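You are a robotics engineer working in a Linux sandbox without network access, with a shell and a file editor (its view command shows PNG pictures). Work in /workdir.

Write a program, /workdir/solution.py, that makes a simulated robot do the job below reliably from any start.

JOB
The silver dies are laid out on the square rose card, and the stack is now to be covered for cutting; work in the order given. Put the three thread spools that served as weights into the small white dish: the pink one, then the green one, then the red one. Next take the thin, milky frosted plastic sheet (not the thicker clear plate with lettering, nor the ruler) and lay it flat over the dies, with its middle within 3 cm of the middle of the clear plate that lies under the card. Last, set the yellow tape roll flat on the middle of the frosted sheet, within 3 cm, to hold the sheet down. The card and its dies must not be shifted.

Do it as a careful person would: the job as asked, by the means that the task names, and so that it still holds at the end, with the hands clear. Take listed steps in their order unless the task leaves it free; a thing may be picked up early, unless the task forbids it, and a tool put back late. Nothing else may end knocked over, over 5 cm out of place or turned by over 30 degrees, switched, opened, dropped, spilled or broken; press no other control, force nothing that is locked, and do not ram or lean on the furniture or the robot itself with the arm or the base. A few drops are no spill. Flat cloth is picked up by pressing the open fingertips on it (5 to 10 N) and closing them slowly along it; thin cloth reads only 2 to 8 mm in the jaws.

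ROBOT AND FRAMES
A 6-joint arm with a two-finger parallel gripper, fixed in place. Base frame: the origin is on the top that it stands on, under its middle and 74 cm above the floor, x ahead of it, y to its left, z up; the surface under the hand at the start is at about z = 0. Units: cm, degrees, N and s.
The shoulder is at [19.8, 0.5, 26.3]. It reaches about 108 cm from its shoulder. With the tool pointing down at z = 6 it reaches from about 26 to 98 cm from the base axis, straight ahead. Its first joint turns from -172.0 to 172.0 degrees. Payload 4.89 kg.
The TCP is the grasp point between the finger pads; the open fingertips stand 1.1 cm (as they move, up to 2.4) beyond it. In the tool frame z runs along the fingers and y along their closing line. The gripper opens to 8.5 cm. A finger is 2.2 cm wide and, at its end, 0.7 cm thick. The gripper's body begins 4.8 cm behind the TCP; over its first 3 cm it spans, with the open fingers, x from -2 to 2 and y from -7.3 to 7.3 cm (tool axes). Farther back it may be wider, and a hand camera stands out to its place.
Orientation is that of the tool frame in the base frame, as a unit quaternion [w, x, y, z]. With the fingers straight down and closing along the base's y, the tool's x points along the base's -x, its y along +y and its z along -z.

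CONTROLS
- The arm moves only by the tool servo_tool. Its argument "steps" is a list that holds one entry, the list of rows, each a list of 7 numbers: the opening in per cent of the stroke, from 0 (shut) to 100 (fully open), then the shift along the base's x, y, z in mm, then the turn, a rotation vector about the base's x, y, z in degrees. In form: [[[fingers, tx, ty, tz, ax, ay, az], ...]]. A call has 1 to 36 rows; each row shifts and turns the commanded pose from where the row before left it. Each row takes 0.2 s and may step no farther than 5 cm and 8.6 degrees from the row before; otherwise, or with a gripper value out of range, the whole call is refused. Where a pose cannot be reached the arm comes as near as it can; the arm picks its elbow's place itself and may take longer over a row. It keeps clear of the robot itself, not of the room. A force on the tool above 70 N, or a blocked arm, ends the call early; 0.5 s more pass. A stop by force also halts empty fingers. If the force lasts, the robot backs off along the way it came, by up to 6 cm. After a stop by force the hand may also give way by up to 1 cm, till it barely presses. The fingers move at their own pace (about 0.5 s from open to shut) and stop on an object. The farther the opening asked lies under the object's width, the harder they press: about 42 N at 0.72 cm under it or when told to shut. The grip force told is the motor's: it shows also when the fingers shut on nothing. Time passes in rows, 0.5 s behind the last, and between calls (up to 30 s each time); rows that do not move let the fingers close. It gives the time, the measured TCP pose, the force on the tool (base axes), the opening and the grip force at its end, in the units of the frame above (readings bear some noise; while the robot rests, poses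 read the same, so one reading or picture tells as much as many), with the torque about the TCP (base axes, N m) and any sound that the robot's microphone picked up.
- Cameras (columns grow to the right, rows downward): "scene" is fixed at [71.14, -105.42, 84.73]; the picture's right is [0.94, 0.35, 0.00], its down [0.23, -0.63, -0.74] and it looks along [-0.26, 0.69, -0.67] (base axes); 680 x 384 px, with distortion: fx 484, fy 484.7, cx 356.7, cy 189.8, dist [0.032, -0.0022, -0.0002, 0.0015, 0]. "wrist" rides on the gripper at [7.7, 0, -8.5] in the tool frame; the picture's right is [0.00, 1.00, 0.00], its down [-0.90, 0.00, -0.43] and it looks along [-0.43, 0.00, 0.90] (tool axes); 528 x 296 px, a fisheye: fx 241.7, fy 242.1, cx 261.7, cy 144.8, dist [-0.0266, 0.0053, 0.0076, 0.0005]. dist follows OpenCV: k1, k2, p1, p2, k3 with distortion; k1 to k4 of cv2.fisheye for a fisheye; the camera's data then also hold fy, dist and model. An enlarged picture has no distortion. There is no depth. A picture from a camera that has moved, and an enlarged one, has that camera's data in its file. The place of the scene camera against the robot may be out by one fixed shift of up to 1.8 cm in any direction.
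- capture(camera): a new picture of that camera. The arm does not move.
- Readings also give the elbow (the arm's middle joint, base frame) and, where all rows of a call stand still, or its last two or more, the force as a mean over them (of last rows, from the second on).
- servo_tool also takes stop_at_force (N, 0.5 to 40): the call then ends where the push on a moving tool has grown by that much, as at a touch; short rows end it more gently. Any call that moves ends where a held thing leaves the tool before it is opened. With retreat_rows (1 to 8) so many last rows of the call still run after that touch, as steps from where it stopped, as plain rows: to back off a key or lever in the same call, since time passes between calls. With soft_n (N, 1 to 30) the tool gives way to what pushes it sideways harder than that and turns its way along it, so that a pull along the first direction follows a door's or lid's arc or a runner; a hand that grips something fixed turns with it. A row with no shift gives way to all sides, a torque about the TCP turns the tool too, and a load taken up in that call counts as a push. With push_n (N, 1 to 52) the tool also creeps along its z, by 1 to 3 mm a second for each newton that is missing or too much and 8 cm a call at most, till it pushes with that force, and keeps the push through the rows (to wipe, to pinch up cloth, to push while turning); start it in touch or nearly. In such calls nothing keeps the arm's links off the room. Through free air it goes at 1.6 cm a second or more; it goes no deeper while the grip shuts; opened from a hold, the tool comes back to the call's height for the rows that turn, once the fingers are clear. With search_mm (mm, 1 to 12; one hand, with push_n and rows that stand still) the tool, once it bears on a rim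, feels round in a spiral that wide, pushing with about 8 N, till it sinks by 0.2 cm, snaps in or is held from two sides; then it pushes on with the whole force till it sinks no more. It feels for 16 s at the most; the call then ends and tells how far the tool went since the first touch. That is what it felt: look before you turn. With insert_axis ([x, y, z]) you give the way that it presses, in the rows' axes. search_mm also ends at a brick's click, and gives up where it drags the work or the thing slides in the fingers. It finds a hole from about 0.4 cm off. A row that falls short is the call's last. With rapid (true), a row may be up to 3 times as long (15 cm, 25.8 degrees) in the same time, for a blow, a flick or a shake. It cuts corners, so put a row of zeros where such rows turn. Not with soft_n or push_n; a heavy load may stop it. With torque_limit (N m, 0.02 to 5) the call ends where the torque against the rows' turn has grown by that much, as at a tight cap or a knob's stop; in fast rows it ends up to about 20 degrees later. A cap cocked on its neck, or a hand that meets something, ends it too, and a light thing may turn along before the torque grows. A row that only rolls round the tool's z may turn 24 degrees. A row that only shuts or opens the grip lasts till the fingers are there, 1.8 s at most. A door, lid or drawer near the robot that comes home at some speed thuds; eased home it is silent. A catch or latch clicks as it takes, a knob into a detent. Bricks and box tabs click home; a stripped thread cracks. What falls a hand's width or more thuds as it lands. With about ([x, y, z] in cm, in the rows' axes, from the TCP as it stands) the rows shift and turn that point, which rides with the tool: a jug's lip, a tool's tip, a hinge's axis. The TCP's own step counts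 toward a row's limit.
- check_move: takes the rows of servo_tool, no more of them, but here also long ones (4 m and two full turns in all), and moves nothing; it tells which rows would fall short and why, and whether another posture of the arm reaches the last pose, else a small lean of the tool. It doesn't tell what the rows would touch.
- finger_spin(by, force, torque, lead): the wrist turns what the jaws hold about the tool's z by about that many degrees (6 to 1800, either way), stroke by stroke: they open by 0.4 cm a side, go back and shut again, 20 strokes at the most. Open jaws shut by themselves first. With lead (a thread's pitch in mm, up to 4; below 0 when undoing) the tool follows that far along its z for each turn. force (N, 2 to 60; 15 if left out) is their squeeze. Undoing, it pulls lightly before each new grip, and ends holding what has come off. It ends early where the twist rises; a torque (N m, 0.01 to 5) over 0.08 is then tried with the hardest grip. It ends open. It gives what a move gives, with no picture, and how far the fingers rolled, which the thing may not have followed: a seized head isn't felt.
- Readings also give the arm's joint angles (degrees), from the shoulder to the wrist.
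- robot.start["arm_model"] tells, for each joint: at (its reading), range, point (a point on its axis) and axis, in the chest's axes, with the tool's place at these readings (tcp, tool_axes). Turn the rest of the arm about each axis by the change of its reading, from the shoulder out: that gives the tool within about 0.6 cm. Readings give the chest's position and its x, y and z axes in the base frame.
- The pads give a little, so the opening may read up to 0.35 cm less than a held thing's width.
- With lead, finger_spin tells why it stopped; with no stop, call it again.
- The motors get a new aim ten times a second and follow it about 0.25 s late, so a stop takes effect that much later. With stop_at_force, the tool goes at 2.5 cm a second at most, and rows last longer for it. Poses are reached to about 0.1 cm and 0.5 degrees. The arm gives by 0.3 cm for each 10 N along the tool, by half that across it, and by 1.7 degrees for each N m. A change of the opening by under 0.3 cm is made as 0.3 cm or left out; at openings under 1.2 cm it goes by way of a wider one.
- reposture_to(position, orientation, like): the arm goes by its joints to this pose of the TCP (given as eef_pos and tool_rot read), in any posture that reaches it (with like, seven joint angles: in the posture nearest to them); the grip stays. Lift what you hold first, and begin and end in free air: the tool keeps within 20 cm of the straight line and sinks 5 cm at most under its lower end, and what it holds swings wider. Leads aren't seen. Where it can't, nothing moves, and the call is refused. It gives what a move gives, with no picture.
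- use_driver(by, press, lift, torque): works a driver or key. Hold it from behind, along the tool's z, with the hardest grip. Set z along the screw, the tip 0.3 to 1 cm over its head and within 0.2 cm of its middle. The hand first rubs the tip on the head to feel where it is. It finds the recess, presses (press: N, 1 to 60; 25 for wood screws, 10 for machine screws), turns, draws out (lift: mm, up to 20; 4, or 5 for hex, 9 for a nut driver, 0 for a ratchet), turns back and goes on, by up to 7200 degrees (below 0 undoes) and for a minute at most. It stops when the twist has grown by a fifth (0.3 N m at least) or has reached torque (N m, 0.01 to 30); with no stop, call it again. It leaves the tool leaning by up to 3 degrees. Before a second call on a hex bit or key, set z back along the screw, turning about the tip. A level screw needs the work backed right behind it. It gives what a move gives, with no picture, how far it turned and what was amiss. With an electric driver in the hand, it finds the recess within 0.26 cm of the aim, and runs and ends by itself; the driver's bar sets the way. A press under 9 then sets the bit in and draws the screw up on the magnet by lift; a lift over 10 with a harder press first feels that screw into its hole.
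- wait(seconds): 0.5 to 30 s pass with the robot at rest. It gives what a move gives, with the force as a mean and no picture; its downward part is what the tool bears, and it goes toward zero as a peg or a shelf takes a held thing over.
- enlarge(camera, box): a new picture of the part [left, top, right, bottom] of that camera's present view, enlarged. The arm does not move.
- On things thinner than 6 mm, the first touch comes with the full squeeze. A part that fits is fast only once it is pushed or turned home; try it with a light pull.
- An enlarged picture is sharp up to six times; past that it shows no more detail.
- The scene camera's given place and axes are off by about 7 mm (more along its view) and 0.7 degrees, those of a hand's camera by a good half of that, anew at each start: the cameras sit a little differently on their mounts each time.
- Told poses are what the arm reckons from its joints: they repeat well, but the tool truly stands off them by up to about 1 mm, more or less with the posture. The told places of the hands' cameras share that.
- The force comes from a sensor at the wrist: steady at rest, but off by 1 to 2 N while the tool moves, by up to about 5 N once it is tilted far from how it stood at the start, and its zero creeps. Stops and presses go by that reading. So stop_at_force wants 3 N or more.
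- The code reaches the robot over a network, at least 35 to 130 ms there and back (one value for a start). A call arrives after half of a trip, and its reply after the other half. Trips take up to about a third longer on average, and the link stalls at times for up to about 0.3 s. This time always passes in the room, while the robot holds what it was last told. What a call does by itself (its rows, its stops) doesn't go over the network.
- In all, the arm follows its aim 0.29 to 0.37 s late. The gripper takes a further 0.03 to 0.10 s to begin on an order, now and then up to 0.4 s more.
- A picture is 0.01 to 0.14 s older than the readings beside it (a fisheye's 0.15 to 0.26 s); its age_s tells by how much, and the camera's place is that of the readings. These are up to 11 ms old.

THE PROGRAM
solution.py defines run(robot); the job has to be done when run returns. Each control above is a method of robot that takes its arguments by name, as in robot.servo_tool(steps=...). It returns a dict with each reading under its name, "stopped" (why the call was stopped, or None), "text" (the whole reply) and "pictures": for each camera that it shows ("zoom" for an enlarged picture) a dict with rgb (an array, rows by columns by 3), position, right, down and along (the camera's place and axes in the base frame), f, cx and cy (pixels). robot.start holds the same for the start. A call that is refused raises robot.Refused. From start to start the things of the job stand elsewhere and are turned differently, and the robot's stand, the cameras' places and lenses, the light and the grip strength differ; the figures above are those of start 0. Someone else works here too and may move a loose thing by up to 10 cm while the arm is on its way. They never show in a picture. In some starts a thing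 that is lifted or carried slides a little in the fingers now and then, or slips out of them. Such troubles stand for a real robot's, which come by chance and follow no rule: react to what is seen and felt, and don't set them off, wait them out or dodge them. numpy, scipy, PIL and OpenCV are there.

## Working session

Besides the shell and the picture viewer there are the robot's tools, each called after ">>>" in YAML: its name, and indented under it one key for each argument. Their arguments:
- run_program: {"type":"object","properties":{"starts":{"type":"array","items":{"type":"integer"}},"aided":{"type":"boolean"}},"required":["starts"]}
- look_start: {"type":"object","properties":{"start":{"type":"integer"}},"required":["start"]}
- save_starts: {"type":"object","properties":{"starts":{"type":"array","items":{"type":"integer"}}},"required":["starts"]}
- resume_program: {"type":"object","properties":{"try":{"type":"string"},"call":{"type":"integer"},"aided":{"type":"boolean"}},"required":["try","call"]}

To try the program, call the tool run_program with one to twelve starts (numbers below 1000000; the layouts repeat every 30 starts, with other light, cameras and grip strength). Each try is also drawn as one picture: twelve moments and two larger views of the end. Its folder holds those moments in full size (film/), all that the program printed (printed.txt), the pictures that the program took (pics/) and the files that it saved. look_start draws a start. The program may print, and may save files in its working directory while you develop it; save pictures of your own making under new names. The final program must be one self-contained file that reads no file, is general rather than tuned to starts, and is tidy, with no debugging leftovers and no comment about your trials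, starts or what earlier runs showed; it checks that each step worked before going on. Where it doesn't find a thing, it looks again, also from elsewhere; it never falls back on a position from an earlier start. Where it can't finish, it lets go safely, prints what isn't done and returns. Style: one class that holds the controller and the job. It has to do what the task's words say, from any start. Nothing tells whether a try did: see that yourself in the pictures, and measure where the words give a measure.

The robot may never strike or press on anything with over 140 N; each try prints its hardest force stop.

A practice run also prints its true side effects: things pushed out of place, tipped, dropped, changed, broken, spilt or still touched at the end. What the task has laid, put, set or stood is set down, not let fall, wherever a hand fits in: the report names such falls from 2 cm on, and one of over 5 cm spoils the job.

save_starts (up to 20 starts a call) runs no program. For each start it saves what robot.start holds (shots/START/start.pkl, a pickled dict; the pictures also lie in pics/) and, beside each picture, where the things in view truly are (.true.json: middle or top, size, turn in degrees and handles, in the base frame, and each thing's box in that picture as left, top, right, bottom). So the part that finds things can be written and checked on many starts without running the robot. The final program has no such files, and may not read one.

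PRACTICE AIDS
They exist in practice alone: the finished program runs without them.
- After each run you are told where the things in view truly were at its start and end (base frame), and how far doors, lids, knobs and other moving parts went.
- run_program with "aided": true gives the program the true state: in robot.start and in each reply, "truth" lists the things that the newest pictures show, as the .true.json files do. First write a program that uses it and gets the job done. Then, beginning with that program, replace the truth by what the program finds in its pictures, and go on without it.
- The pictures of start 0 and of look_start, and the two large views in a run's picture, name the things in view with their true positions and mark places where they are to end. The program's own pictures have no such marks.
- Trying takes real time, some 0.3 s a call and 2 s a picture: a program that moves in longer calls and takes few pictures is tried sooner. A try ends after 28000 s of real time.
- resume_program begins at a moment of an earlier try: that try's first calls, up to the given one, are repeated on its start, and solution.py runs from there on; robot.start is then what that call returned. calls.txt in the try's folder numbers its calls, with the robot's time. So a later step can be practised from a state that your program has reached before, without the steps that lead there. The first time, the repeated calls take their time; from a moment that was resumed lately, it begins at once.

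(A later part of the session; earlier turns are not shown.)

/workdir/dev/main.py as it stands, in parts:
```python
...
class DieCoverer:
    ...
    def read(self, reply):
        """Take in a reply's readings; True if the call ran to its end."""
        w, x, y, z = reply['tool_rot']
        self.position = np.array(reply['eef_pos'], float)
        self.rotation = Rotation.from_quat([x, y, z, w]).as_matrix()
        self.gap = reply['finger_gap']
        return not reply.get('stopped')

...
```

>>> run_program:
  starts: [1,12,8,19]
  aided: true

```text
start 1: the program ran to its end; ended at 195 s after 116 calls; force stops 0; side effects: none; picture: runs/017_start1/film.png
truly, at the start (base frame, cm): thread spool middle [67.7, -48.3, 2.8], turned 0.0 degrees; small white dish middle [86.0, -21.0, 1.8], turned 7.0 degrees; thread spool middle [74.1, -50.7, 2.8], turned 0.0 degrees; thread spool middle [71.3, -41.0, 2.8], turned 0.0 degrees; frosted plastic shim middle [27.6, -61.0, 0.0], turned 38.0 degrees; stack of plate, topper and dies top [69.9, -48.2, 0.7], turned -1.0 degrees; washi tape roll middle [93.5, -35.9, 0.8], turned 18.0 degrees; clear grid ruler middle [32.6, -36.5, 0.1], turned 113.0 degrees; blue ball stylus middle [55.8, -20.6, 0.5], turned 3.0 degrees
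truly, at the end (base frame, cm): thread spool middle [87.8, -20.5, 2.9], turned 30.0 degrees; small white dish middle [86.1, -21.0, 1.8], turned 7.0 degrees; thread spool middle [85.7, -22.5, 2.9], turned 64.0 degrees; thread spool middle [85.0, -19.7, 2.9], turned -17.0 degrees; frosted plastic shim middle [69.5, -47.8, 0.7], turned -2.0 degrees; stack of plate, topper and dies top [69.9, -48.2, 0.7], turned -1.0 degrees; washi tape roll middle [69.5, -47.7, 1.5], turned 25.0 degrees; low-tack tape piece middle [64.1, -40.5, 0.6], turned 0.0 degrees; double rose die middle [65.7, -42.2, 0.6], turned -2.0 degrees; rose spray die middle [67.9, -48.0, 0.6], turned -2.0 degrees; pink silicone mat middle [68.7, -44.2, 0.1], turned 0.0 degrees; pink rose topper card middle [69.9, -46.1, 0.6], turned -2.0 degrees; brown non-stick liner middle [66.6, -47.6, 0.0], turned 0.0 degrees; single rose die middle [71.5, -40.9, 0.6], turned -2.0 degrees; scored cutting plate middle [69.9, -48.2, 0.4], turned -1.0 degrees; rosebud die middle [74.8, -45.8, 0.6], turned -2.0 degrees
Done.

start 12: the program ran to its end; ended at 192 s after 118 calls; force stops 0; side effects: none; picture: runs/017_start12/film.png
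truly, at the start (base frame, cm): thread spool middle [62.7, -48.3, 2.8], turned 0.0 degrees; small white dish middle [88.2, -14.1, 1.8], turned -4.0 degrees; thread spool middle [69.1, -50.7, 2.8], turned 0.0 degrees; thread spool middle [66.3, -41.0, 2.8], turned 0.0 degrees; frosted plastic shim middle [22.6, -61.0, 0.0], turned 38.0 degrees; stack of plate, topper and dies top [64.9, -48.2, 0.7], turned -1.0 degrees; washi tape roll middle [94.5, -34.4, 0.8], turned -178.0 degrees; smooth top plate middle [-5.5, -58.5, 0.2], turned 89.0 degrees; clear grid ruler middle [27.6, -36.5, 0.1], turned 113.0 degrees
truly, at the end (base frame, cm): thread spool middle [89.9, -13.5, 2.9], turned 35.0 degrees; small white dish middle [88.2, -14.1, 1.8], turned -4.0 degrees; thread spool middle [88.1, -15.7, 2.9], turned 59.0 degrees; thread spool middle [87.0, -13.0, 2.9], turned -15.0 degrees; frosted plastic shim middle [64.7, -48.2, 0.7], turned -1.0 degrees; stack of plate, topper and dies top [64.9, -48.2, 0.7], turned -1.0 degrees; washi tape roll middle [64.7, -48.3, 1.5], turned -178.0 degrees; low-tack tape piece middle [59.1, -40.5, 0.6], turned 0.0 degrees; double rose die middle [60.7, -42.2, 0.6], turned -2.0 degrees; rose spray die middle [62.9, -48.0, 0.6], turned -2.0 degrees; pink rose topper card middle [64.9, -46.1, 0.6], turned -2.0 degrees; pink silicone mat middle [63.7, -44.2, 0.1], turned 0.0 degrees; brown non-stick liner middle [61.6, -47.6, 0.0], turned 0.0 degrees; single rose die middle [66.5, -40.9, 0.6], turned -2.0 degrees; scored cutting plate middle [64.9, -48.2, 0.4], turned -1.0 degrees; rosebud die middle [69.8, -45.8, 0.6], turned -2.0 degrees
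Done.

start 8: the program ran to its end; ended at 183 s after 114 calls; force stops 0; side effects: none; picture: runs/017_start8/film.png
truly, at the start (base frame, cm): thread spool middle [57.7, -48.3, 2.8], turned 0.0 degrees; small white dish middle [67.7, -16.1, 1.8], turned 147.0 degrees; thread spool middle [64.1, -50.7, 2.8], turned 0.0 degrees; thread spool middle [61.3, -41.0, 2.8], turned 0.0 degrees; frosted plastic shim middle [17.6, -61.0, 0.0], turned 38.0 degrees; stack of plate, topper and dies top [59.9, -48.2, 0.7], turned -1.0 degrees; washi tape roll middle [85.3, -52.1, 0.8], turned -38.0 degrees; clear grid ruler middle [22.6, -36.5, 0.1], turned 113.0 degrees
truly, at the end (base frame, cm): thread spool middle [69.4, -15.6, 2.9], turned 29.0 degrees; small white dish middle [67.7, -16.1, 1.8], turned 147.0 degrees; thread spool middle [67.3, -17.7, 2.9], turned 59.0 degrees; thread spool middle [66.6, -14.9, 2.9], turned -8.0 degrees; frosted plastic shim middle [59.5, -48.0, 0.7], turned -3.0 degrees; stack of plate, topper and dies top [59.9, -48.2, 0.7], turned -1.0 degrees; washi tape roll middle [59.7, -47.8, 1.5], turned -38.0 degrees; low-tack tape piece middle [54.1, -40.5, 0.6], turned 0.0 degrees; double rose die middle [55.7, -42.2, 0.6], turned -2.0 degrees; rose spray die middle [57.9, -48.0, 0.6], turned -2.0 degrees; pink silicone mat middle [58.7, -44.2, 0.1], turned 0.0 degrees; pink rose topper card middle [59.9, -46.1, 0.6], turned -2.0 degrees; single rose die middle [61.4, -41.1, 0.6], turned -2.0 degrees; brown non-stick liner middle [56.6, -47.6, 0.0], turned 0.0 degrees; scored cutting plate middle [59.9, -48.2, 0.4], turned -1.0 degrees; rosebud die middle [64.8, -45.8, 0.6], turned -2.0 degrees
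Done.

start 19: the program ran to its end; ended at 190 s after 115 calls; force stops 0; side effects: none; picture: runs/017_start19/film.png
truly, at the start (base frame, cm): thread spool middle [62.7, -48.3, 2.8], turned 0.0 degrees; small white dish middle [69.1, -14.4, 1.8], turned 149.0 degrees; thread spool middle [69.1, -50.7, 2.8], turned 0.0 degrees; thread spool middle [66.3, -41.0, 2.8], turned 0.0 degrees; frosted plastic shim middle [22.6, -61.0, 0.0], turned 38.0 degrees; stack of plate, topper and dies top [64.9, -48.2, 0.7], turned -1.0 degrees; washi tape roll middle [92.0, -55.4, 0.8], turned -140.0 degrees; blue ball stylus middle [50.8, -20.6, 0.5], turned 3.0 degrees
truly, at the end (base frame, cm): thread spool middle [70.7, -13.9, 2.9], turned 27.0 degrees; small white dish middle [69.1, -14.4, 1.8], turned 149.0 degrees; thread spool middle [68.8, -16.0, 2.9], turned 56.0 degrees; thread spool middle [67.8, -13.3, 2.9], turned -8.0 degrees; frosted plastic shim middle [65.5, -48.5, 0.7], turned -3.0 degrees; stack of plate, topper and dies top [64.9, -48.2, 0.7], turned -1.0 degrees; washi tape roll middle [65.5, -48.5, 1.5], turned -138.0 degrees; double rose die middle [60.7, -42.2, 0.6], turned -2.0 degrees; low-tack tape piece middle [59.1, -40.5, 0.6], turned 0.0 degrees; rose spray die middle [62.9, -48.0, 0.6], turned -2.0 degrees; pink rose topper card middle [64.9, -46.1, 0.6], turned -2.0 degrees; pink silicone mat middle [63.7, -44.2, 0.1], turned 0.0 degrees; brown non-stick liner middle [61.6, -47.6, 0.0], turned 0.0 degrees; single rose die middle [66.4, -41.0, 0.6], turned -2.0 degrees; scored cutting plate middle [64.9, -48.2, 0.4], turned -1.0 degrees; rosebud die middle [69.8, -45.8, 0.6], turned -2.0 degrees
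Done.
```

View /workdir/runs/017_start12/film.png

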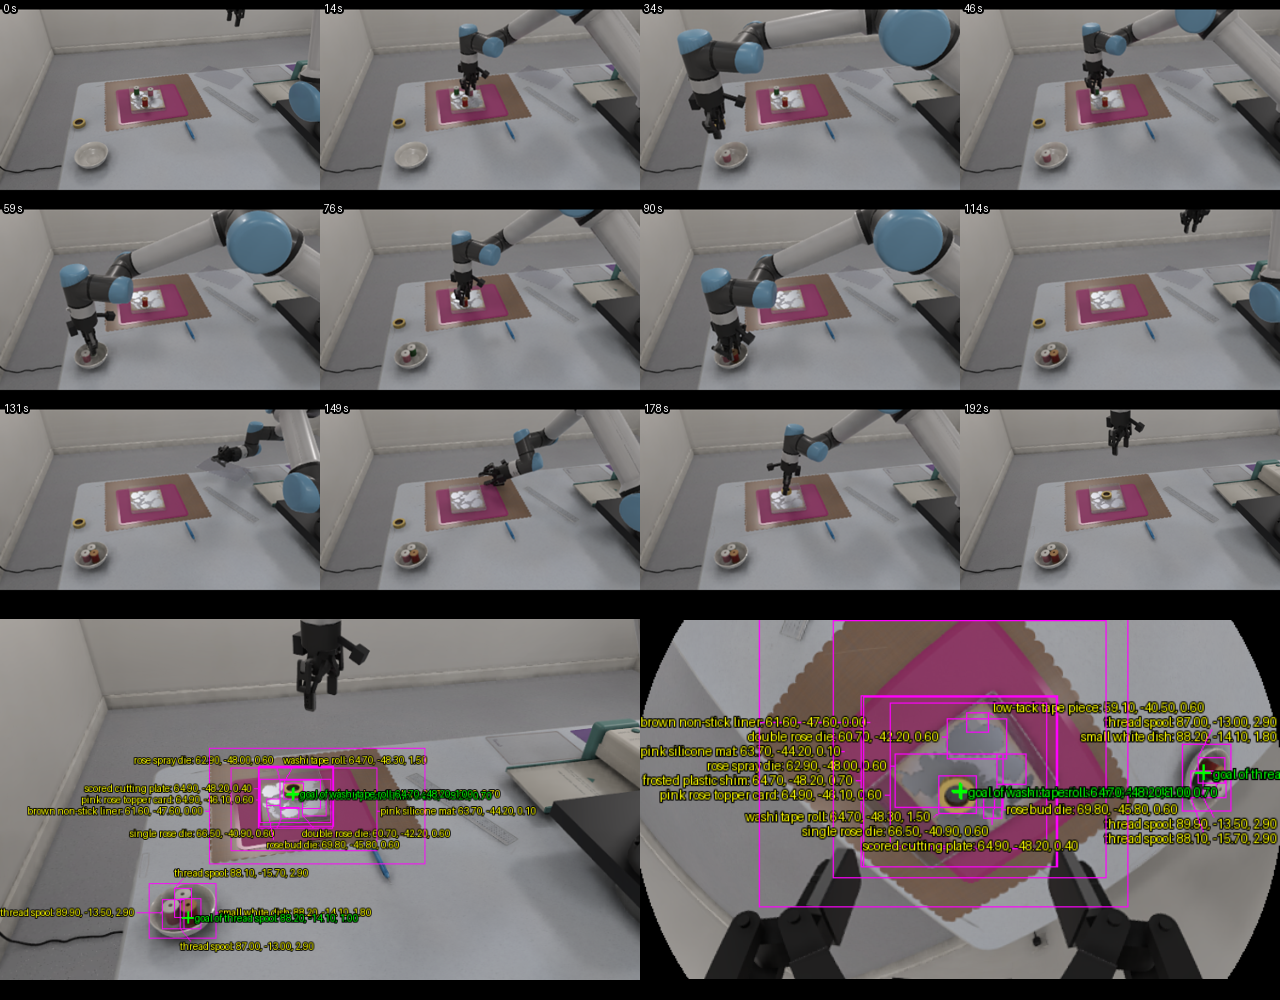

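```bash
cd /workdir/runs && sed -n '/lay_sheet\/swing/,$p' 017_start12/log.txt | cut -c1-190; echo; sed -n '/weigh_down/,$p' 017_start19/log.txt | cut -c1-190 | head -60; grep -h -o '"name": "pink rose topper card"[^}]*' ../shots/0/pics/*scene.true.json | head -2
```

```text
88 _run_code/cover_dies/lay_sheet/swing 133.9 p [57.44, -56.61, 11.95] F [-2.0, 5.0, -3.7] gap 0.08 
      MOVED frosted plastic shim ([65.0, -48.4, 12.0], -1.0, 0)
89 cover_dies/lay_sheet/move 136.0 p [57.79, -56.62, 8.45] F [-1.1, 4.0, -3.4] gap 0.08 
      MOVED frosted plastic shim ([65.0, -48.4, 6.2], -1.0, 18)
90 cover_dies/lay_sheet/move 138.0 p [57.88, -56.67, 5.54] F [-1.5, 3.9, -3.5] gap 0.08 
      MOVED frosted plastic shim ([65.1, -48.4, 3.3], 0.0, 18)
91 cover_dies/lay_sheet 139.1 p [57.98, -56.55, 5.79] F [-2.1, 3.8, -3.0] gap 1.47 
      MOVED frosted plastic shim ([65.0, -48.3, 2.9], -1.0, 16)
92 cover_dies/lay_sheet 141.8 p [58.62, -56.81, 6.0] F [-1.5, 3.5, -3.2] gap 5.04 
      MOVED frosted plastic shim ([65.0, -48.3, 2.2], 0.0, 11)
93 cover_dies/lay_sheet 144.1 p [58.71, -56.73, 4.62] F [-1.2, 3.1, -3.1] gap 5.0 
      MOVED frosted plastic shim ([65.0, -48.2, 1.6], 0.0, 7)
94 cover_dies/lay_sheet/move 149.4 p [54.11, -56.62, 4.67] F [-0.4, 2.5, -3.4] gap 5.0 
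      MOVED frosted plastic shim ([64.7, -48.2, 0.7], -1.0, 0)
95 cover_dies/lay_sheet/move 151.8 p [51.6, -56.45, 18.91] F [-1.5, 3.1, -3.2] gap 5.0 
96 cover_dies/locate/look/set_gap 153.3 p [51.6, -56.46, 18.92] F [-1.2, 3.2, -3.3] gap 8.53 
97 cover_dies/locate/look/swing 156.9 p [63.4, -46.89, 26.98] F [0.2, 1.3, -0.5] gap 8.53 
98 cover_dies/locate/look/picture PIC wrist
      find 11.4 [ 64.62 -48.26]178:0.92 [ 64.49 -55.27]180:0.39
      find 11.4 [ 64.67 -48.26]178:0.93 [ 64.52 -56.17]180:0.46
   see sheet [(array([ 64.62, -48.26,   0.75]), 178.5, 0.92), (array([ 64.49, -55.27,   0.75]), 179.5, 0.39)]
99 weigh_down/locate/places_to_look/hints/picture PIC scene
100 weigh_down/locate/look/swing 161.6 p [87.35, -33.88, 27.05] F [-0.4, 0.3, -0.2] gap 8.53 
      MOVED leaf trio die ([70.6, -42.4, 0.6], -3.0, 0)
101 weigh_down/locate/look/picture PIC wrist
      find 2.5 [ 94.48 -34.32]0:0.77 [ 93.61 -34.48]0:0.31 [ 93.64 -34.  ]0:0.30
   see tape [(array([ 94.48, -34.32,   1.5 ]), 0.0, 0.77)]
102 _run_code/weigh_down/take_tape/swing 166.0 p [93.89, -34.24, 19.43] F [-0.3, 0.9, -0.2] gap 8.53 
103 weigh_down/take_tape/spot/picture PIC wrist
      find 2.5 [ 94.48 -34.46]0:0.86 [ 95.16 -35.09]0:0.28 [ 95.4  -34.31]0:0.28
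   see tape [(array([ 94.48, -34.46,   1.5 ]), 0.0, 0.86)]
104 weigh_down/take_tape/move 168.2 p [94.81, -34.44, 6.5] F [0.0, 0.1, -0.2] gap 6.8 
105 weigh_down/take_tape/spot/picture PIC wrist
      find 2.5 [ 94.5 -34.4]0:0.86 [ 95.4  -34.45]0:0.25 [ 95.06 -33.66]0:0.24
   see tape [(array([ 94.5, -34.4,   1.5]), 0.0, 0.86)]
106 weigh_down/take_tape/move 170.9 p [94.81, -34.43, 2.38] F [0.1, 0.8, 0.0] gap 6.8 
107 weigh_down/take_tape/spot/picture PIC wrist
      find 2.5 [ 94.48 -34.39]0:0.80
   see tape [(array([ 94.48, -34.39,   1.5 ]), 0.0, 0.8)]
108 weigh_down/take_tape/set_gap 172.5 p [94.82, -34.43, 2.41] F [0.0, 0.6, 0.6] gap 4.87 
109 weigh_down/set_tape/move 173.6 p [94.81, -34.42, 5.41] F [0.3, 0.6, -0.8] gap 4.87 
      MOVED washi tape roll ([94.5, -34.4, 3.7], -178.0, 0)
110 weigh_down/set_tape/move 177.8 p [64.91, -48.41, 5.42] F [0.1, 0.4, -0.7] gap 4.87 
      MOVED washi tape roll ([64.6, -48.4, 3.7], -178.0, 0)
111 _run_code/weigh_down/set_tape/picture PIC wrist
      find 2.5 [ 64.58 -48.35]0:0.72
112 weigh_down/set_tape/move 179.2 p [64.95, -48.3, 4.27] F [-0.6, 0.4, 0.0] gap 4.87 
      MOVED washi tape roll ([64.6, -48.2, 2.6], -178.0, 0)
113 weigh_down/set_tape/move 182.7 p [64.98, -48.35, 3.18] F [0.2, 0.2, 0.4] gap 4.87 STOP stopped in row 15: the force on the tool changed by as much as was ask
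      MOVED washi tape roll ([64.7, -48.3, 1.5], -178.0, 0)
      MOVED rose and bud die ([68.8, -50.7, 0.6], -2.0, 0)
114 weigh_down/set_tape/set_gap 184.2 p [64.98, -48.35, 3.18] F [0.2, 0.5, -0.3] gap 6.09 
115 weigh_down/locate/look/rise/move 186.3 p [64.88, -48.31, 16.01] F [0.3, 0.2, -1.1] gap 6.09 
116 weigh_down/locate/look/set_gap 187.9 p [64.89, -48.32, 16.02] F [0.2, 0.4, -1.1] gap 8.53 
117 weigh_down/locate/look/swing 191.8 p [58.4, -43.31, 27.0] F [0.4, 0.6, 0.2] gap 8.53 
118 weigh_down/locate/look/picture PIC wrist
      find 2.5 [ 64.61 -48.33]0:0.86 [ 63.8  -47.95]0:0.33 [ 64.46 -47.43]0:0.28
   see tape [(array([ 64.61, -48.33,   2.2 ]), 0.0, 0.86)]
offset [  0.14  -3.5  -11.25] cpu 16.683204058

96 weigh_down/locate/places_to_look/hints/picture PIC scene
97 weigh_down/locate/look/swing 159.9 p [82.32, -48.94, 25.16] F [-0.7, 0.2, 0.1] gap 8.52 
      MOVED leaf trio die ([70.6, -42.4, 0.6], -2.0, 0)
98 weigh_down/locate/look/picture PIC wrist
      find 2.5 [ 92.07 -55.38]0:0.81 [ 91.28 -54.89]0:0.37 [ 91.19 -55.57]0:0.28
   see tape [(array([ 92.07, -55.38,   1.5 ]), 0.0, 0.81)]
99 _run_code/weigh_down/take_tape/swing 164.4 p [89.29, -54.24, 18.95] F [-1.0, 0.6, 0.1] gap 8.52 
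100 weigh_down/take_tape/spot/picture PIC wrist
      find 2.5 [ 92.01 -55.29]0:0.90 [ 91.36 -55.91]0:0.28 [ 91.36 -54.66]0:0.26
   see tape [(array([ 92.01, -55.29,   1.5 ]), 0.0, 0.9)]
101 weigh_down/take_tape/move 166.7 p [91.59, -55.04, 6.61] F [-0.6, 0.3, 0.3] gap 6.8 
102 weigh_down/take_tape/spot/picture PIC wrist
      find 2.5 [ 92.   -55.25]0:0.89 [ 92.55 -56.01]0:0.26 [ 92.64 -54.59]0:0.25
   see tape [(array([ 92.  , -55.25,   1.5 ]), 0.0, 0.89)]
103 weigh_down/take_tape/move 169.4 p [91.64, -55.08, 2.54] F [-0.7, 0.2, 0.7] gap 6.8 
104 weigh_down/take_tape/spot/picture PIC wrist
      find 2.5 [ 91.96 -55.33]0:0.78
   see tape [(array([ 91.96, -55.33,   1.5 ]), 0.0, 0.78)]
105 weigh_down/take_tape/set_gap 171.1 p [91.64, -55.08, 2.58] F [-0.6, 0.4, 1.0] gap 4.8 
      MOVED washi tape roll ([92.1, -55.3, 0.8], -139.0, 0)
106 weigh_down/set_tape/move 172.2 p [91.65, -55.09, 5.5] F [-0.7, -0.4, -0.6] gap 4.8 
      MOVED washi tape roll ([92.1, -55.3, 3.7], -139.0, 0)
107 weigh_down/set_tape/move 175.8 p [65.0, -48.09, 5.7] F [-0.2, -0.1, -0.2] gap 4.8 
      MOVED washi tape roll ([65.4, -48.3, 3.9], -138.0, 0)
108 _run_code/weigh_down/set_tape/picture PIC wrist
      find 2.5 [ 65.37 -48.25]0:0.69
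109 weigh_down/set_tape/move 177.2 p [65.08, -48.25, 4.53] F [-0.3, 0.3, 0.0] gap 4.8 
      MOVED washi tape roll ([65.5, -48.5, 2.7], -138.0, 0)
110 weigh_down/set_tape/move 180.6 p [65.08, -48.27, 3.32] F [-0.5, 0.4, 1.0] gap 4.8 STOP stopped in row 14: the force on the tool changed by as much as was ask
      MOVED washi tape roll ([65.5, -48.5, 1.5], -138.0, 0)
      MOVED rose and bud die ([68.9, -50.6, 0.6], -2.0, 0)
111 weigh_down/set_tape/set_gap 182.1 p [65.08, -48.28, 3.32] F [-0.6, 0.2, 0.8] gap 6.0 
112 weigh_down/locate/look/rise/move 184.3 p [65.04, -48.24, 16.0] F [-0.9, 0.0, -0.7] gap 6.0 
113 weigh_down/locate/look/set_gap 185.8 p [65.05, -48.24, 16.0] F [-0.7, 0.1, -0.7] gap 8.52 
114 weigh_down/locate/look/swing 189.9 p [59.06, -43.32, 27.01] F [-0.2, -0.1, 0.0] gap 8.52 
115 weigh_down/locate/look/picture PIC wrist
      find 2.5 [ 65.4  -48.45]0:0.88 [ 64.66 -48.  ]0:0.32 [ 65.34 -40.93]0:0.25
   see tape [(array([ 65.4 , -48.45,   2.2 ]), 0.0, 0.88)]
offset [  0.02  -3.33 -10.31] cpu 14.206530711000001
```

```bash
cd /workdir/dev && cp main.py main_v1.py && cat > summ.py <<'E'
import sys,glob,re
for d in sorted(glob.glob(f'/workdir/runs/{sys.argv[1]}_start*'),key=lambda s:int(s.split('start')[1])):
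    L=open(d+'/log.txt').read().split('\n')
    pics=[l for l in L if 'PIC' in l]
    stops=[l.split()[0]+':'+l.split()[1].split('/')[-2]+':'+l.split('STOP')[1][:45].replace('stopped in row','r').replace('the force on the tool change','F') for l in L if 'STOP' in l]
    print(d.split('/')[-1],'pics',len(pics),'scene',sum('scene' in l for l in pics),open(d+'/printed.txt').read().strip()[:150],'|',[s for s in stops if not (('stand_spool' in s or 'set_tape' in s) and ': F' in s)])
E
```

```text
(no output)
```

>>> run_program:
  starts: [30,32,33,34,35,36,37,39,40,41,43,44]
  aided: true

```text
start 30: the program ran to its end; ended at 205 s after 117 calls; force stops 0; side effects: none; picture: runs/018_start30/film.png
truly, at the start (base frame, cm): thread spool middle [62.7, -48.3, 2.8], turned 0.0 degrees; small white dish middle [66.6, -3.5, 1.8], turned -75.0 degrees; thread spool middle [69.1, -50.7, 2.8], turned 0.0 degrees; thread spool middle [66.3, -41.0, 2.8], turned 0.0 degrees; frosted plastic shim middle [22.6, -61.0, 0.0], turned 38.0 degrees; stack of plate, topper and dies top [64.9, -48.2, 0.7], turned -1.0 degrees; washi tape roll middle [88.3, -35.8, 0.8], turned 122.0 degrees; clear grid ruler middle [27.6, -36.5, 0.1], turned 113.0 degrees; blue ball stylus middle [50.8, -20.6, 0.5], turned 3.0 degrees; double rose die middle [60.7, -42.2, 0.6], turned -2.0 degrees; brown non-stick liner middle [61.6, -47.6, 0.0], turned 0.0 degrees; pink silicone mat middle [63.7, -44.2, 0.1], turned 0.0 degrees; rose spray die middle [62.9, -48.0, 0.6], turned -2.0 degrees
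truly, at the end (base frame, cm): thread spool middle [68.1, -2.6, 2.9], turned 36.0 degrees; small white dish middle [66.6, -3.5, 1.8], turned -75.0 degrees; thread spool middle [66.6, -5.0, 2.9], turned 70.0 degrees; thread spool middle [65.3, -2.5, 2.9], turned 1.0 degrees; frosted plastic shim middle [64.4, -48.1, 0.7], turned -2.0 degrees; stack of plate, topper and dies top [64.9, -48.2, 0.7], turned -1.0 degrees; washi tape roll middle [64.5, -48.2, 1.5], turned 122.0 degrees; low-tack tape piece middle [59.1, -40.5, 0.6], turned 0.0 degrees; double rose die middle [60.7, -42.2, 0.6], turned -2.0 degrees; rose spray die middle [62.9, -48.0, 0.6], turned -2.0 degrees; pink rose topper card middle [64.9, -46.1, 0.6], turned -2.0 degrees; pink silicone mat middle [63.7, -44.2, 0.1], turned 0.0 degrees; brown non-stick liner middle [61.6, -47.6, 0.0], turned 0.0 degrees; single rose die middle [66.4, -41.0, 0.6], turned -2.0 degrees; scored cutting plate middle [64.9, -48.2, 0.4], turned -1.0 degrees; rosebud die middle [69.8, -45.8, 0.6], turned -2.0 degrees
Done.

start 32: the program ran to its end; ended at 196 s after 117 calls; force stops 0; side effects: none; picture: runs/018_start32/film.png
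truly, at the start (base frame, cm): thread spool middle [62.7, -48.3, 2.8], turned 0.0 degrees; small white dish middle [83.2, -10.5, 1.8], turned -50.0 degrees; thread spool middle [69.1, -50.7, 2.8], turned 0.0 degrees; thread spool middle [66.3, -41.0, 2.8], turned 0.0 degrees; frosted plastic shim middle [22.6, -61.0, 0.0], turned 38.0 degrees; stack of plate, topper and dies top [64.9, -48.2, 0.7], turned -1.0 degrees; washi tape roll middle [91.7, -42.4, 0.8], turned 105.0 degrees; blue ball stylus middle [50.8, -20.6, 0.5], turned 3.0 degrees; clear grid ruler middle [27.6, -36.5, 0.1], turned 113.0 degrees; double rose die middle [60.7, -42.2, 0.6], turned -2.0 degrees; single rose die middle [66.4, -41.0, 0.6], turned -2.0 degrees; pink silicone mat middle [63.7, -44.2, 0.1], turned 0.0 degrees; brown non-stick liner middle [61.6, -47.6, 0.0], turned 0.0 degrees; pink rose topper card middle [64.9, -46.1, 0.6], turned -2.0 degrees; rose spray die middle [62.9, -48.0, 0.6], turned -2.0 degrees; leaf trio die middle [70.7, -42.4, 0.6], turned 0.0 degrees
truly, at the end (base frame, cm): thread spool middle [84.8, -9.8, 2.9], turned 36.0 degrees; small white dish middle [83.2, -10.5, 1.8], turned -50.0 degrees; thread spool middle [83.0, -12.1, 2.9], turned 65.0 degrees; thread spool middle [81.9, -9.4, 2.9], turned -3.0 degrees; frosted plastic shim middle [65.9, -48.9, 0.7], turned -6.0 degrees; stack of plate, topper and dies top [64.9, -48.2, 0.7], turned -1.0 degrees; washi tape roll middle [66.0, -48.8, 1.5], turned 105.0 degrees; double rose die middle [60.7, -42.2, 0.6], turned -2.0 degrees; low-tack tape piece middle [59.1, -40.5, 0.6], turned 0.0 degrees; rose spray die middle [62.9, -48.0, 0.6], turned -2.0 degrees; pink rose topper card middle [64.9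, -46.1, 0.6], turned -2.0 degrees; pink silicone mat middle [63.7, -44.2, 0.1], turned 0.0 degrees; single rose die middle [66.4, -41.0, 0.6], turned -2.0 degrees; brown non-stick liner middle [61.6, -47.6, 0.0], turned 0.0 degrees; scored cutting plate middle [64.9, -48.2, 0.4], turned -1.0 degrees; rosebud die middle [69.8, -45.8, 0.6], turned -2.0 degrees
Done.

start 33: the program ran to its end; ended at 190 s after 115 calls; force stops 0; side effects: none; picture: runs/018_start33/film.png
truly, at the start (base frame, cm): thread spool middle [57.7, -48.3, 2.8], turned 0.0 degrees; small white dish middle [60.5, -4.6, 1.8], turned 157.0 degrees; thread spool middle [64.1, -50.7, 2.8], turned 0.0 degrees; thread spool middle [61.3, -41.0, 2.8], turned 0.0 degrees; frosted plastic shim middle [17.6, -61.0, 0.0], turned 38.0 degrees; stack of plate, topper and dies top [59.9, -48.2, 0.7], turned -1.0 degrees; washi tape roll middle [90.6, -46.5, 0.8], turned -21.0 degrees; blue ball stylus middle [45.8, -20.6, 0.5], turned 3.0 degrees
truly, at the end (base frame, cm): thread spool middle [62.1, -3.9, 2.9], turned 37.0 degrees; small white dish middle [60.5, -4.6, 1.8], turned 157.0 degrees; thread spool middle [60.4, -6.3, 2.9], turned 66.0 degrees; thread spool middle [59.2, -3.6, 2.9], turned 2.0 degrees; frosted plastic shim middle [60.0, -48.3, 0.7], turned -2.0 degrees; stack of plate, topper and dies top [59.9, -48.2, 0.7], turned -1.0 degrees; washi tape roll middle [60.1, -48.3, 1.5], turned -20.0 degrees; double rose die middle [55.7, -42.2, 0.6], turned -2.0 degrees; low-tack tape piece middle [54.1, -40.5, 0.6], turned 0.0 degrees; rose spray die middle [57.9, -48.0, 0.6], turned -2.0 degrees; pink rose topper card middle [59.9, -46.1, 0.6], turned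 -2.0 degrees; pink silicone mat middle [58.7, -44.2, 0.1], turned 0.0 degrees; single rose die middle [61.4, -41.1, 0.6], turned -2.0 degrees; brown non-stick liner middle [56.6, -47.6, 0.0], turned 0.0 degrees; scored cutting plate middle [59.9, -48.2, 0.4], turned -1.0 degrees; rosebud die middle [64.8, -45.8, 0.6], turned -2.0 degrees
Done.

start 34: the program ran to its end; ended at 200 s after 118 calls; force stops 0; side effects: none; picture: runs/018_start34/film.png
truly, at the start (base frame, cm): thread spool middle [67.7, -48.3, 2.8], turned 0.0 degrees; small white dish middle [75.9, -3.9, 1.8], turned -111.0 degrees; thread spool middle [74.1, -50.7, 2.8], turned 0.0 degrees; thread spool middle [71.3, -41.0, 2.8], turned 0.0 degrees; frosted plastic shim middle [27.6, -61.0, 0.0], turned 38.0 degrees; stack of plate, topper and dies top [69.9, -48.2, 0.7], turned -1.0 degrees; washi tape roll middle [97.0, -40.2, 0.8], turned -1.0 degrees; blue ball stylus middle [55.8, -20.6, 0.5], turned 3.0 degrees
truly, at the end (base frame, cm): thread spool middle [77.4, -3.1, 2.9], turned 35.0 degrees; small white dish middle [75.9, -3.9, 1.8], turned -111.0 degrees; thread spool middle [75.7, -5.6, 2.9], turned 65.0 degrees; thread spool middle [74.5, -3.0, 2.9], turned -2.0 degrees; frosted plastic shim middle [69.8, -48.5, 0.7], turned 0.0 degrees; stack of plate, topper and dies top [69.9, -48.2, 0.7], turned -1.0 degrees; washi tape roll middle [69.6, -48.6, 1.5], turned -1.0 degrees; low-tack tape piece middle [64.1, -40.5, 0.6], turned 0.0 degrees; double rose die middle [65.7, -42.2, 0.6], turned -2.0 degrees; rose spray die middle [67.9, -48.0, 0.6], turned -2.0 degrees; pink rose topper card middle [69.9, -46.1, 0.6], turned -2.0 degrees; pink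 silicone mat middle [68.7, -44.2, 0.1], turned 0.0 degrees; brown non-stick liner middle [66.6, -47.6, 0.0], turned 0.0 degrees; single rose die middle [71.4, -41.0, 0.6], turned -2.0 degrees; scored cutting plate middle [69.9, -48.2, 0.4], turned -1.0 degrees; rosebud die middle [74.8, -45.8, 0.6], turned -2.0 degrees
truly, parts that move: cutter power button slides from 0 (shut) to 2 (open) mm: -0 at the start, -0 to -0 on the way, -0 at the end
Done.

start 35: the program ran to its end; ended at 156 s after 121 calls; force stops 0; side effects: thread spool was dropped, not set down; thread spool was let fall 11 cm into its place; picture: runs/018_start35/film.png
truly, at the start (base frame, cm): thread spool middle [62.7, -48.3, 2.8], turned 0.0 degrees; small white dish middle [64.0, -5.5, 1.8], turned 114.0 degrees; thread spool middle [69.1, -50.7, 2.8], turned 0.0 degrees; thread spool middle [66.3, -41.0, 2.8], turned 0.0 degrees; frosted plastic shim middle [22.6, -61.0, 0.0], turned 38.0 degrees; stack of plate, topper and dies top [64.9, -48.2, 0.7], turned -1.0 degrees; washi tape roll middle [93.5, -41.4, 0.8], turned 31.0 degrees; clear grid ruler middle [27.6, -36.5, 0.1], turned 113.0 degrees; blue ball stylus middle [50.8, -20.6, 0.5], turned 3.0 degrees; double rose die middle [60.7, -42.2, 0.6], turned -2.0 degrees; brown non-stick liner middle [61.6, -47.6, 0.0], turned 0.0 degrees; pink silicone mat middle [63.7, -44.2, 0.1], turned 0.0 degrees; rose spray die middle [62.9, -48.0, 0.6], turned -2.0 degrees; single rose die middle [66.4, -41.0, 0.6], turned -2.0 degrees; pink rose topper card middle [64.9, -46.1, 0.6], turned -2.0 degrees; scored cutting plate middle [64.9, -48.2, 0.4], turned -1.0 degrees
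truly, at the end (base frame, cm): thread spool middle [67.3, -5.3, 3.2], turned 62.0 degrees; small white dish middle [64.0, -5.5, 1.8], turned 114.0 degrees; thread spool middle [64.0, -7.3, 2.9], turned 66.0 degrees; thread spool middle [62.5, -4.5, 3.1], turned -12.0 degrees; frosted plastic shim middle [22.6, -61.0, 0.0], turned 38.0 degrees; stack of plate, topper and dies top [64.9, -48.2, 0.7], turned -1.0 degrees; washi tape roll middle [93.5, -41.4, 0.8], turned 31.0 degrees; blue ball stylus middle [50.8, -20.6, 0.5], turned 3.0 degrees; low-tack tape piece middle [59.1, -40.5, 0.6], turned 0.0 degrees; single rose die middle [66.4, -41.0, 0.6], turned -2.0 degrees; double rose die middle [60.7, -42.2, 0.6], turned -2.0 degrees; leaf trio die middle [70.7, -42.4, 0.6], turned 0.0 degrees; pink silicone mat middle [63.7, -44.2, 0.1], turned 0.0 degrees
Not done: putting the spools into the dish, laying the sheet on the dies, setting the tape roll on the sheet (the red spool could not be put into the dish).

start 36: the program ran to its end; ended at 188 s after 115 calls; force stops 0; side effects: none; picture: runs/018_start36/film.png
truly, at the start (base frame, cm): thread spool middle [62.7, -48.3, 2.8], turned 0.0 degrees; small white dish middle [75.2, -17.4, 1.8], turned 87.0 degrees; thread spool middle [69.1, -50.7, 2.8], turned 0.0 degrees; thread spool middle [66.3, -41.0, 2.8], turned 0.0 degrees; frosted plastic shim middle [22.6, -61.0, 0.0], turned 38.0 degrees; stack of plate, topper and dies top [64.9, -48.2, 0.7], turned -1.0 degrees; washi tape roll middle [93.0, -34.7, 0.8], turned 11.0 degrees; clear grid ruler middle [27.6, -36.5, 0.1], turned 113.0 degrees; blue ball stylus middle [50.8, -20.6, 0.5], turned 3.0 degrees; double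 rose die middle [60.7, -42.2, 0.6], turned -2.0 degrees; brown non-stick liner middle [61.6, -47.6, 0.0], turned 0.0 degrees; pink silicone mat middle [63.7, -44.2, 0.1], turned 0.0 degrees; rose spray die middle [62.9, -48.0, 0.6], turned -2.0 degrees
truly, at the end (base frame, cm): thread spool middle [76.9, -16.9, 2.9], turned 27.0 degrees; small white dish middle [75.2, -17.4, 1.8], turned 87.0 degrees; thread spool middle [74.9, -19.0, 2.9], turned 55.0 degrees; thread spool middle [74.1, -16.3, 2.9], turned -9.0 degrees; frosted plastic shim middle [65.3, -48.3, 0.7], turned -2.0 degrees; stack of plate, topper and dies top [64.9, -48.2, 0.7], turned -1.0 degrees; washi tape roll middle [65.2, -48.4, 1.5], turned 12.0 degrees; double rose die middle [60.7, -42.2, 0.6], turned -2.0 degrees; low-tack tape piece middle [59.1, -40.5, 0.6], turned 0.0 degrees; rose spray die middle [62.9, -48.0, 0.6], turned -2.0 degrees; pink rose topper card middle [64.9, -46.1, 0.6], turned -2.0 degrees; pink silicone mat middle [63.7, -44.2, 0.1], turned 0.0 degrees; brown non-stick liner middle [61.6, -47.6, 0.0], turned 0.0 degrees; single rose die middle [66.4, -41.0, 0.6], turned -2.0 degrees; scored cutting plate middle [64.9, -48.2, 0.4], turned -1.0 degrees; rosebud die middle [69.8, -45.8, 0.6], turned -2.0 degrees
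Done.

start 37: the program ran to its end; ended at 185 s after 118 calls; force stops 0; side effects: none; picture: runs/018_start37/film.png
truly, at the start (base frame, cm): thread spool middle [62.7, -48.3, 2.8], turned 0.0 degrees; small white dish middle [69.7, -13.8, 1.8], turned 105.0 degrees; thread spool middle [69.1, -50.7, 2.8], turned 0.0 degrees; thread spool middle [66.3, -41.0, 2.8], turned 0.0 degrees; frosted plastic shim middle [22.6, -61.0, 0.0], turned 38.0 degrees; stack of plate, topper and dies top [64.9, -48.2, 0.7], turned -1.0 degrees; washi tape roll middle [94.4, -45.0, 0.8], turned 79.0 degrees; blue ball stylus middle [50.8, -20.6, 0.5], turned 3.0 degrees; low-tack tape piece middle [59.1, -40.5, 0.6], turned 0.0 degrees; double rose die middle [60.7, -42.2, 0.6], turned -2.0 degrees; single rose die middle [66.4, -41.0, 0.6], turned -2.0 degrees; pink silicone mat middle [63.7, -44.2, 0.1], turned 0.0 degrees; leaf trio die middle [70.7, -42.4, 0.6], turned 0.0 degrees; pink rose topper card middle [64.9, -46.1, 0.6], turned -2.0 degrees; brown non-stick liner middle [61.6, -47.6, 0.0], turned 0.0 degrees; rose spray die middle [62.9, -48.0, 0.6], turned -2.0 degrees
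truly, at the end (base frame, cm): thread spool middle [71.4, -13.2, 2.9], turned 22.0 degrees; small white dish middle [69.8, -13.8, 1.8], turned 105.0 degrees; thread spool middle [69.5, -15.3, 2.9], turned 58.0 degrees; thread spool middle [68.5, -12.6, 2.9], turned -8.0 degrees; frosted plastic shim middle [65.9, -48.3, 0.7], turned -5.0 degrees; stack of plate, topper and dies top [64.9, -48.2, 0.7], turned -1.0 degrees; washi tape roll middle [66.0, -48.3, 1.5], turned 79.0 degrees; double rose die middle [60.7, -42.2, 0.6], turned -2.0 degrees; low-tack tape piece middle [59.1, -40.5, 0.6], turned 0.0 degrees; rose spray die middle [62.9, -48.0, 0.6], turned -2.0 degrees; pink rose topper card middle [64.9, -46.1, 0.6], turned -2.0 degrees; pink silicone mat middle [63.7, -44.2, 0.1], turned 0.0 degrees; single rose die middle [66.5, -40.9, 0.6], turned -2.0 degrees; brown non-stick liner middle [61.6, -47.6, 0.0], turned 0.0 degrees; scored cutting plate middle [64.9, -48.2, 0.4], turned -1.0 degrees; rosebud die middle [69.8, -45.8, 0.6], turned -2.0 degrees
Done.

start 39: the program ran to its end; ended at 117 s after 83 calls; force stops 0; side effects: none; picture: runs/018_start39/film.png
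truly, at the start (base frame, cm): thread spool middle [62.7, -48.3, 2.8], turned 0.0 degrees; small white dish middle [77.2, 3.8, 1.8], turned 131.0 degrees; thread spool middle [69.1, -50.7, 2.8], turned 0.0 degrees; thread spool middle [66.3, -41.0, 2.8], turned 0.0 degrees; frosted plastic shim middle [22.6, -61.0, 0.0], turned 38.0 degrees; stack of plate, topper and dies top [64.9, -48.2, 0.7], turned -1.0 degrees; washi tape roll middle [93.1, -37.7, 0.8], turned -61.0 degrees; blue ball stylus middle [50.8, -20.6, 0.5], turned 3.0 degrees; clear grid ruler middle [27.6, -36.5, 0.1], turned 113.0 degrees
truly, at the end (base frame, cm): thread spool middle [78.7, 4.6, 2.9], turned 44.0 degrees; small white dish middle [77.2, 3.8, 1.8], turned 131.0 degrees; thread spool middle [77.3, 2.1, 2.9], turned 73.0 degrees; thread spool middle [75.8, 4.6, 2.9], turned 7.0 degrees; frosted plastic shim middle [22.6, -61.0, 0.0], turned 38.0 degrees; stack of plate, topper and dies top [64.9, -48.2, 0.7], turned -1.0 degrees; washi tape roll middle [93.1, -37.7, 0.8], turned -61.0 degrees; blue ball stylus middle [50.8, -20.6, 0.5], turned 3.0 degrees
Not done: laying the sheet on the dies, setting the tape roll on the sheet (it found no way there; nothing moved).

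start 40: the program ran to its end; ended at 126 s after 89 calls; force stops 0; side effects: none; picture: runs/018_start40/film.png
truly, at the start (base frame, cm): thread spool middle [62.7, -48.3, 2.8], turned 0.0 degrees; small white dish middle [84.6, -8.9, 1.8], turned 67.0 degrees; thread spool middle [69.1, -50.7, 2.8], turned 0.0 degrees; thread spool middle [66.3, -41.0, 2.8], turned 0.0 degrees; frosted plastic shim middle [22.6, -61.0, 0.0], turned 38.0 degrees; stack of plate, topper and dies top [64.9, -48.2, 0.7], turned -1.0 degrees; washi tape roll middle [90.9, -51.5, 0.8], turned -39.0 degrees; clear grid ruler middle [27.6, -36.5, 0.1], turned 113.0 degrees; blue ball stylus middle [50.8, -20.6, 0.5], turned 3.0 degrees; double rose die middle [60.7, -42.2, 0.6], turned -2.0 degrees
truly, at the end (base frame, cm): thread spool middle [86.3, -8.4, 2.9], turned 38.0 degrees; small white dish middle [84.6, -8.9, 1.8], turned 67.0 degrees; thread spool middle [84.7, -10.6, 2.9], turned 62.0 degrees; thread spool middle [83.5, -8.1, 2.9], turned -3.0 degrees; frosted plastic shim middle [22.6, -61.0, 0.0], turned 38.0 degrees; stack of plate, topper and dies top [64.9, -48.2, 0.7], turned -1.0 degrees; washi tape roll middle [90.9, -51.5, 0.8], turned -39.0 degrees; double rose die middle [60.7, -42.2, 0.6], turned -2.0 degrees; single rose die middle [66.5, -40.9, 0.6], turned -2.0 degrees; low-tack tape piece middle [59.1, -40.5, 0.6], turned 0.0 degrees; pink rose topper card middle [64.9, -46.1, 0.6], turned -2.0 degrees; pink silicone mat middle [63.7, -44.2, 0.1], turned 0.0 degrees; rose spray die middle [62.9, -48.1, 0.6], turned -2.0 degrees; leaf trio die middle [70.7, -42.4, 0.6], turned 0.0 degrees; rosebud die middle [69.8, -45.8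, 0.6], turned -2.0 degrees; scored cutting plate middle [64.9, -48.2, 0.4], turned -1.0 degrees
Not done: laying the sheet on the dies, setting the tape roll on the sheet (the sheet could not be laid on the dies).

start 41: the program ran to its end; ended at 197 s after 118 calls; force stops 0; side effects: none; picture: runs/018_start41/film.png
truly, at the start (base frame, cm): thread spool middle [57.7, -48.3, 2.8], turned 0.0 degrees; small white dish middle [76.8, -9.5, 1.8], turned -31.0 degrees; thread spool middle [64.1, -50.7, 2.8], turned 0.0 degrees; thread spool middle [61.3, -41.0, 2.8], turned 0.0 degrees; frosted plastic shim middle [17.6, -61.0, 0.0], turned 38.0 degrees; stack of plate, topper and dies top [59.9, -48.2, 0.7], turned -1.0 degrees; washi tape roll middle [90.3, -43.7, 0.8], turned 152.0 degrees; blue ball stylus middle [45.8, -20.6, 0.5], turned 3.0 degrees; low-tack tape piece middle [54.1, -40.5, 0.6], turned 0.0 degrees; double rose die middle [55.7, -42.2, 0.6], turned -2.0 degrees; single rose die middle [61.4, -41.0, 0.6], turned -2.0 degrees; pink silicone mat middle [58.7, -44.2, 0.1], turned 0.0 degrees; pink rose topper card middle [59.9, -46.1, 0.6], turned -2.0 degrees; brown non-stick liner middle [56.6, -47.6, 0.0], turned 0.0 degrees; rose spray die middle [57.9, -48.0, 0.6], turned -2.0 degrees; leaf trio die middle [65.7, -42.4, 0.6], turned 0.0 degrees
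truly, at the end (base frame, cm): thread spool middle [78.5, -8.8, 2.9], turned 26.0 degrees; small white dish middle [76.9, -9.5, 1.8], turned -31.0 degrees; thread spool middle [76.8, -11.0, 2.9], turned 63.0 degrees; thread spool middle [75.7, -8.4, 2.9], turned -1.0 degrees; frosted plastic shim middle [60.3, -48.3, 0.7], turned -4.0 degrees; stack of plate, topper and dies top [59.9, -48.2, 0.7], turned -1.0 degrees; washi tape roll middle [60.5, -48.5, 1.5], turned 152.0 degrees; double rose die middle [55.7, -42.2, 0.6], turned -2.0 degrees; low-tack tape piece middle [54.1, -40.5, 0.6], turned 0.0 degrees; rose spray die middle [57.9, -48.1, 0.6], turned -2.0 degrees; pink rose topper card middle [59.9, -46.1, 0.6], turned -2.0 degrees; pink silicone mat middle [58.7, -44.2, 0.1], turned 0.0 degrees; single rose die middle [61.5, -40.9, 0.6], turned -2.0 degrees; brown non-stick liner middle [56.6, -47.6, 0.0], turned 0.0 degrees; scored cutting plate middle [59.9, -48.2, 0.4], turned -1.0 degrees; rosebud die middle [64.8, -45.8, 0.6], turned -2.0 degrees
truly, parts that move: cutter power button slides from 0 (shut) to 2 (open) mm: -0 at the start, -0 to -0 on the way, -0 at the end
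Done.

start 43: the program ran to its end; ended at 102 s after 77 calls; force stops 0; side effects: none; picture: runs/018_start43/film.png
truly, at the start (base frame, cm): thread spool middle [62.7, -48.3, 2.8], turned 0.0 degrees; small white dish middle [69.1, -4.3, 1.8], turned -125.0 degrees; thread spool middle [69.1, -50.7, 2.8], turned 0.0 degrees; thread spool middle [66.3, -41.0, 2.8], turned 0.0 degrees; frosted plastic shim middle [22.6, -61.0, 0.0], turned 38.0 degrees; stack of plate, topper and dies top [64.9, -48.2, 0.7], turned -1.0 degrees; washi tape roll middle [88.4, -37.7, 0.8], turned 91.0 degrees; blue ball stylus middle [50.8, -20.6, 0.5], turned 3.0 degrees; single rose die middle [66.4, -41.0, 0.6], turned -2.0 degrees; double rose die middle [60.7, -42.2, 0.6], turned -2.0 degrees; leaf trio die middle [70.7, -42.4, 0.6], turned 0.0 degrees; pink silicone mat middle [63.7, -44.2, 0.1], turned 0.0 degrees; pink rose topper card middle [64.9, -46.1, 0.6], turned -2.0 degrees; rosebud die middle [69.8, -45.8, 0.6], turned -2.0 degrees; brown non-stick liner middle [61.6, -47.6, 0.0], turned 0.0 degrees; rose spray die middle [62.9, -48.0, 0.6], turned -2.0 degrees
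truly, at the end (base frame, cm): thread spool middle [70.6, -3.4, 2.9], turned 31.0 degrees; small white dish middle [69.1, -4.3, 1.8], turned -125.0 degrees; thread spool middle [69.1, -5.9, 2.9], turned 65.0 degrees; thread spool middle [67.8, -3.2, 2.9], turned 0.0 degrees; frosted plastic shim middle [22.6, -61.0, 0.0], turned 38.0 degrees; stack of plate, topper and dies top [64.9, -48.2, 0.7], turned -1.0 degrees; washi tape roll middle [88.4, -37.7, 0.8], turned 91.0 degrees; blue ball stylus middle [50.8, -20.6, 0.5], turned 3.0 degrees
Not done: laying the sheet on the dies, setting the tape roll on the sheet (it found no way there; nothing moved).

start 44: the program ran to its end; ended at 192 s after 118 calls; force stops 0; side effects: none; picture: runs/018_start44/film.png
truly, at the start (base frame, cm): thread spool middle [57.7, -48.3, 2.8], turned 0.0 degrees; small white dish middle [72.7, -1.0, 1.8], turned -121.0 degrees; thread spool middle [64.1, -50.7, 2.8], turned 0.0 degrees; thread spool middle [61.3, -41.0, 2.8], turned 0.0 degrees; frosted plastic shim middle [17.6, -61.0, 0.0], turned 38.0 degrees; stack of plate, topper and dies top [59.9, -48.2, 0.7], turned -1.0 degrees; washi tape roll middle [85.3, -35.0, 0.8], turned 144.0 degrees; clear grid ruler middle [22.6, -36.5, 0.1], turned 113.0 degrees; blue ball stylus middle [45.8, -20.6, 0.5], turned 3.0 degrees; double rose die middle [55.7, -42.2, 0.6], turned -2.0 degrees; brown non-stick liner middle [56.6, -47.6, 0.0], turned 0.0 degrees; rose spray die middle [57.9, -48.0, 0.6], turned -2.0 degrees; pink silicone mat middle [58.7, -44.2, 0.1], turned 0.0 degrees; pink rose topper card middle [59.9, -46.1, 0.6], turned -2.0 degrees; single rose die middle [61.4, -41.0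, 0.6], turned -2.0 degrees; scored cutting plate middle [59.9, -48.2, 0.4], turned -1.0 degrees
truly, at the end (base frame, cm): thread spool middle [74.2, 0.0, 2.9], turned 42.0 degrees; small white dish middle [72.7, -0.9, 1.8], turned -121.0 degrees; thread spool middle [72.8, -2.6, 2.9], turned 71.0 degrees; thread spool middle [71.3, -0.1, 2.9], turned 7.0 degrees; frosted plastic shim middle [60.8, -48.8, 0.7], turned -5.0 degrees; stack of plate, topper and dies top [59.9, -48.2, 0.7], turned -1.0 degrees; washi tape roll middle [60.8, -49.1, 1.5], turned 144.0 degrees; double rose die middle [55.7, -42.2, 0.6], turned -2.0 degrees; low-tack tape piece middle [54.1, -40.5, 0.6], turned 0.0 degrees; rose spray die middle [57.9, -48.0, 0.6], turned -2.0 degrees; pink rose topper card middle [59.9, -46.1, 0.6], turned -2.0 degrees; pink silicone mat middle [58.7, -44.2, 0.1], turned 0.0 degrees; single rose die middle [61.4, -41.1, 0.6], turned -2.0 degrees; brown non-stick liner middle [56.6, -47.6, 0.0], turned 0.0 degrees; scored cutting plate middle [59.9, -48.2, 0.4], turned -1.0 degrees; rosebud die middle [64.8, -45.8, 0.6], turned -2.0 degrees
Done.
```

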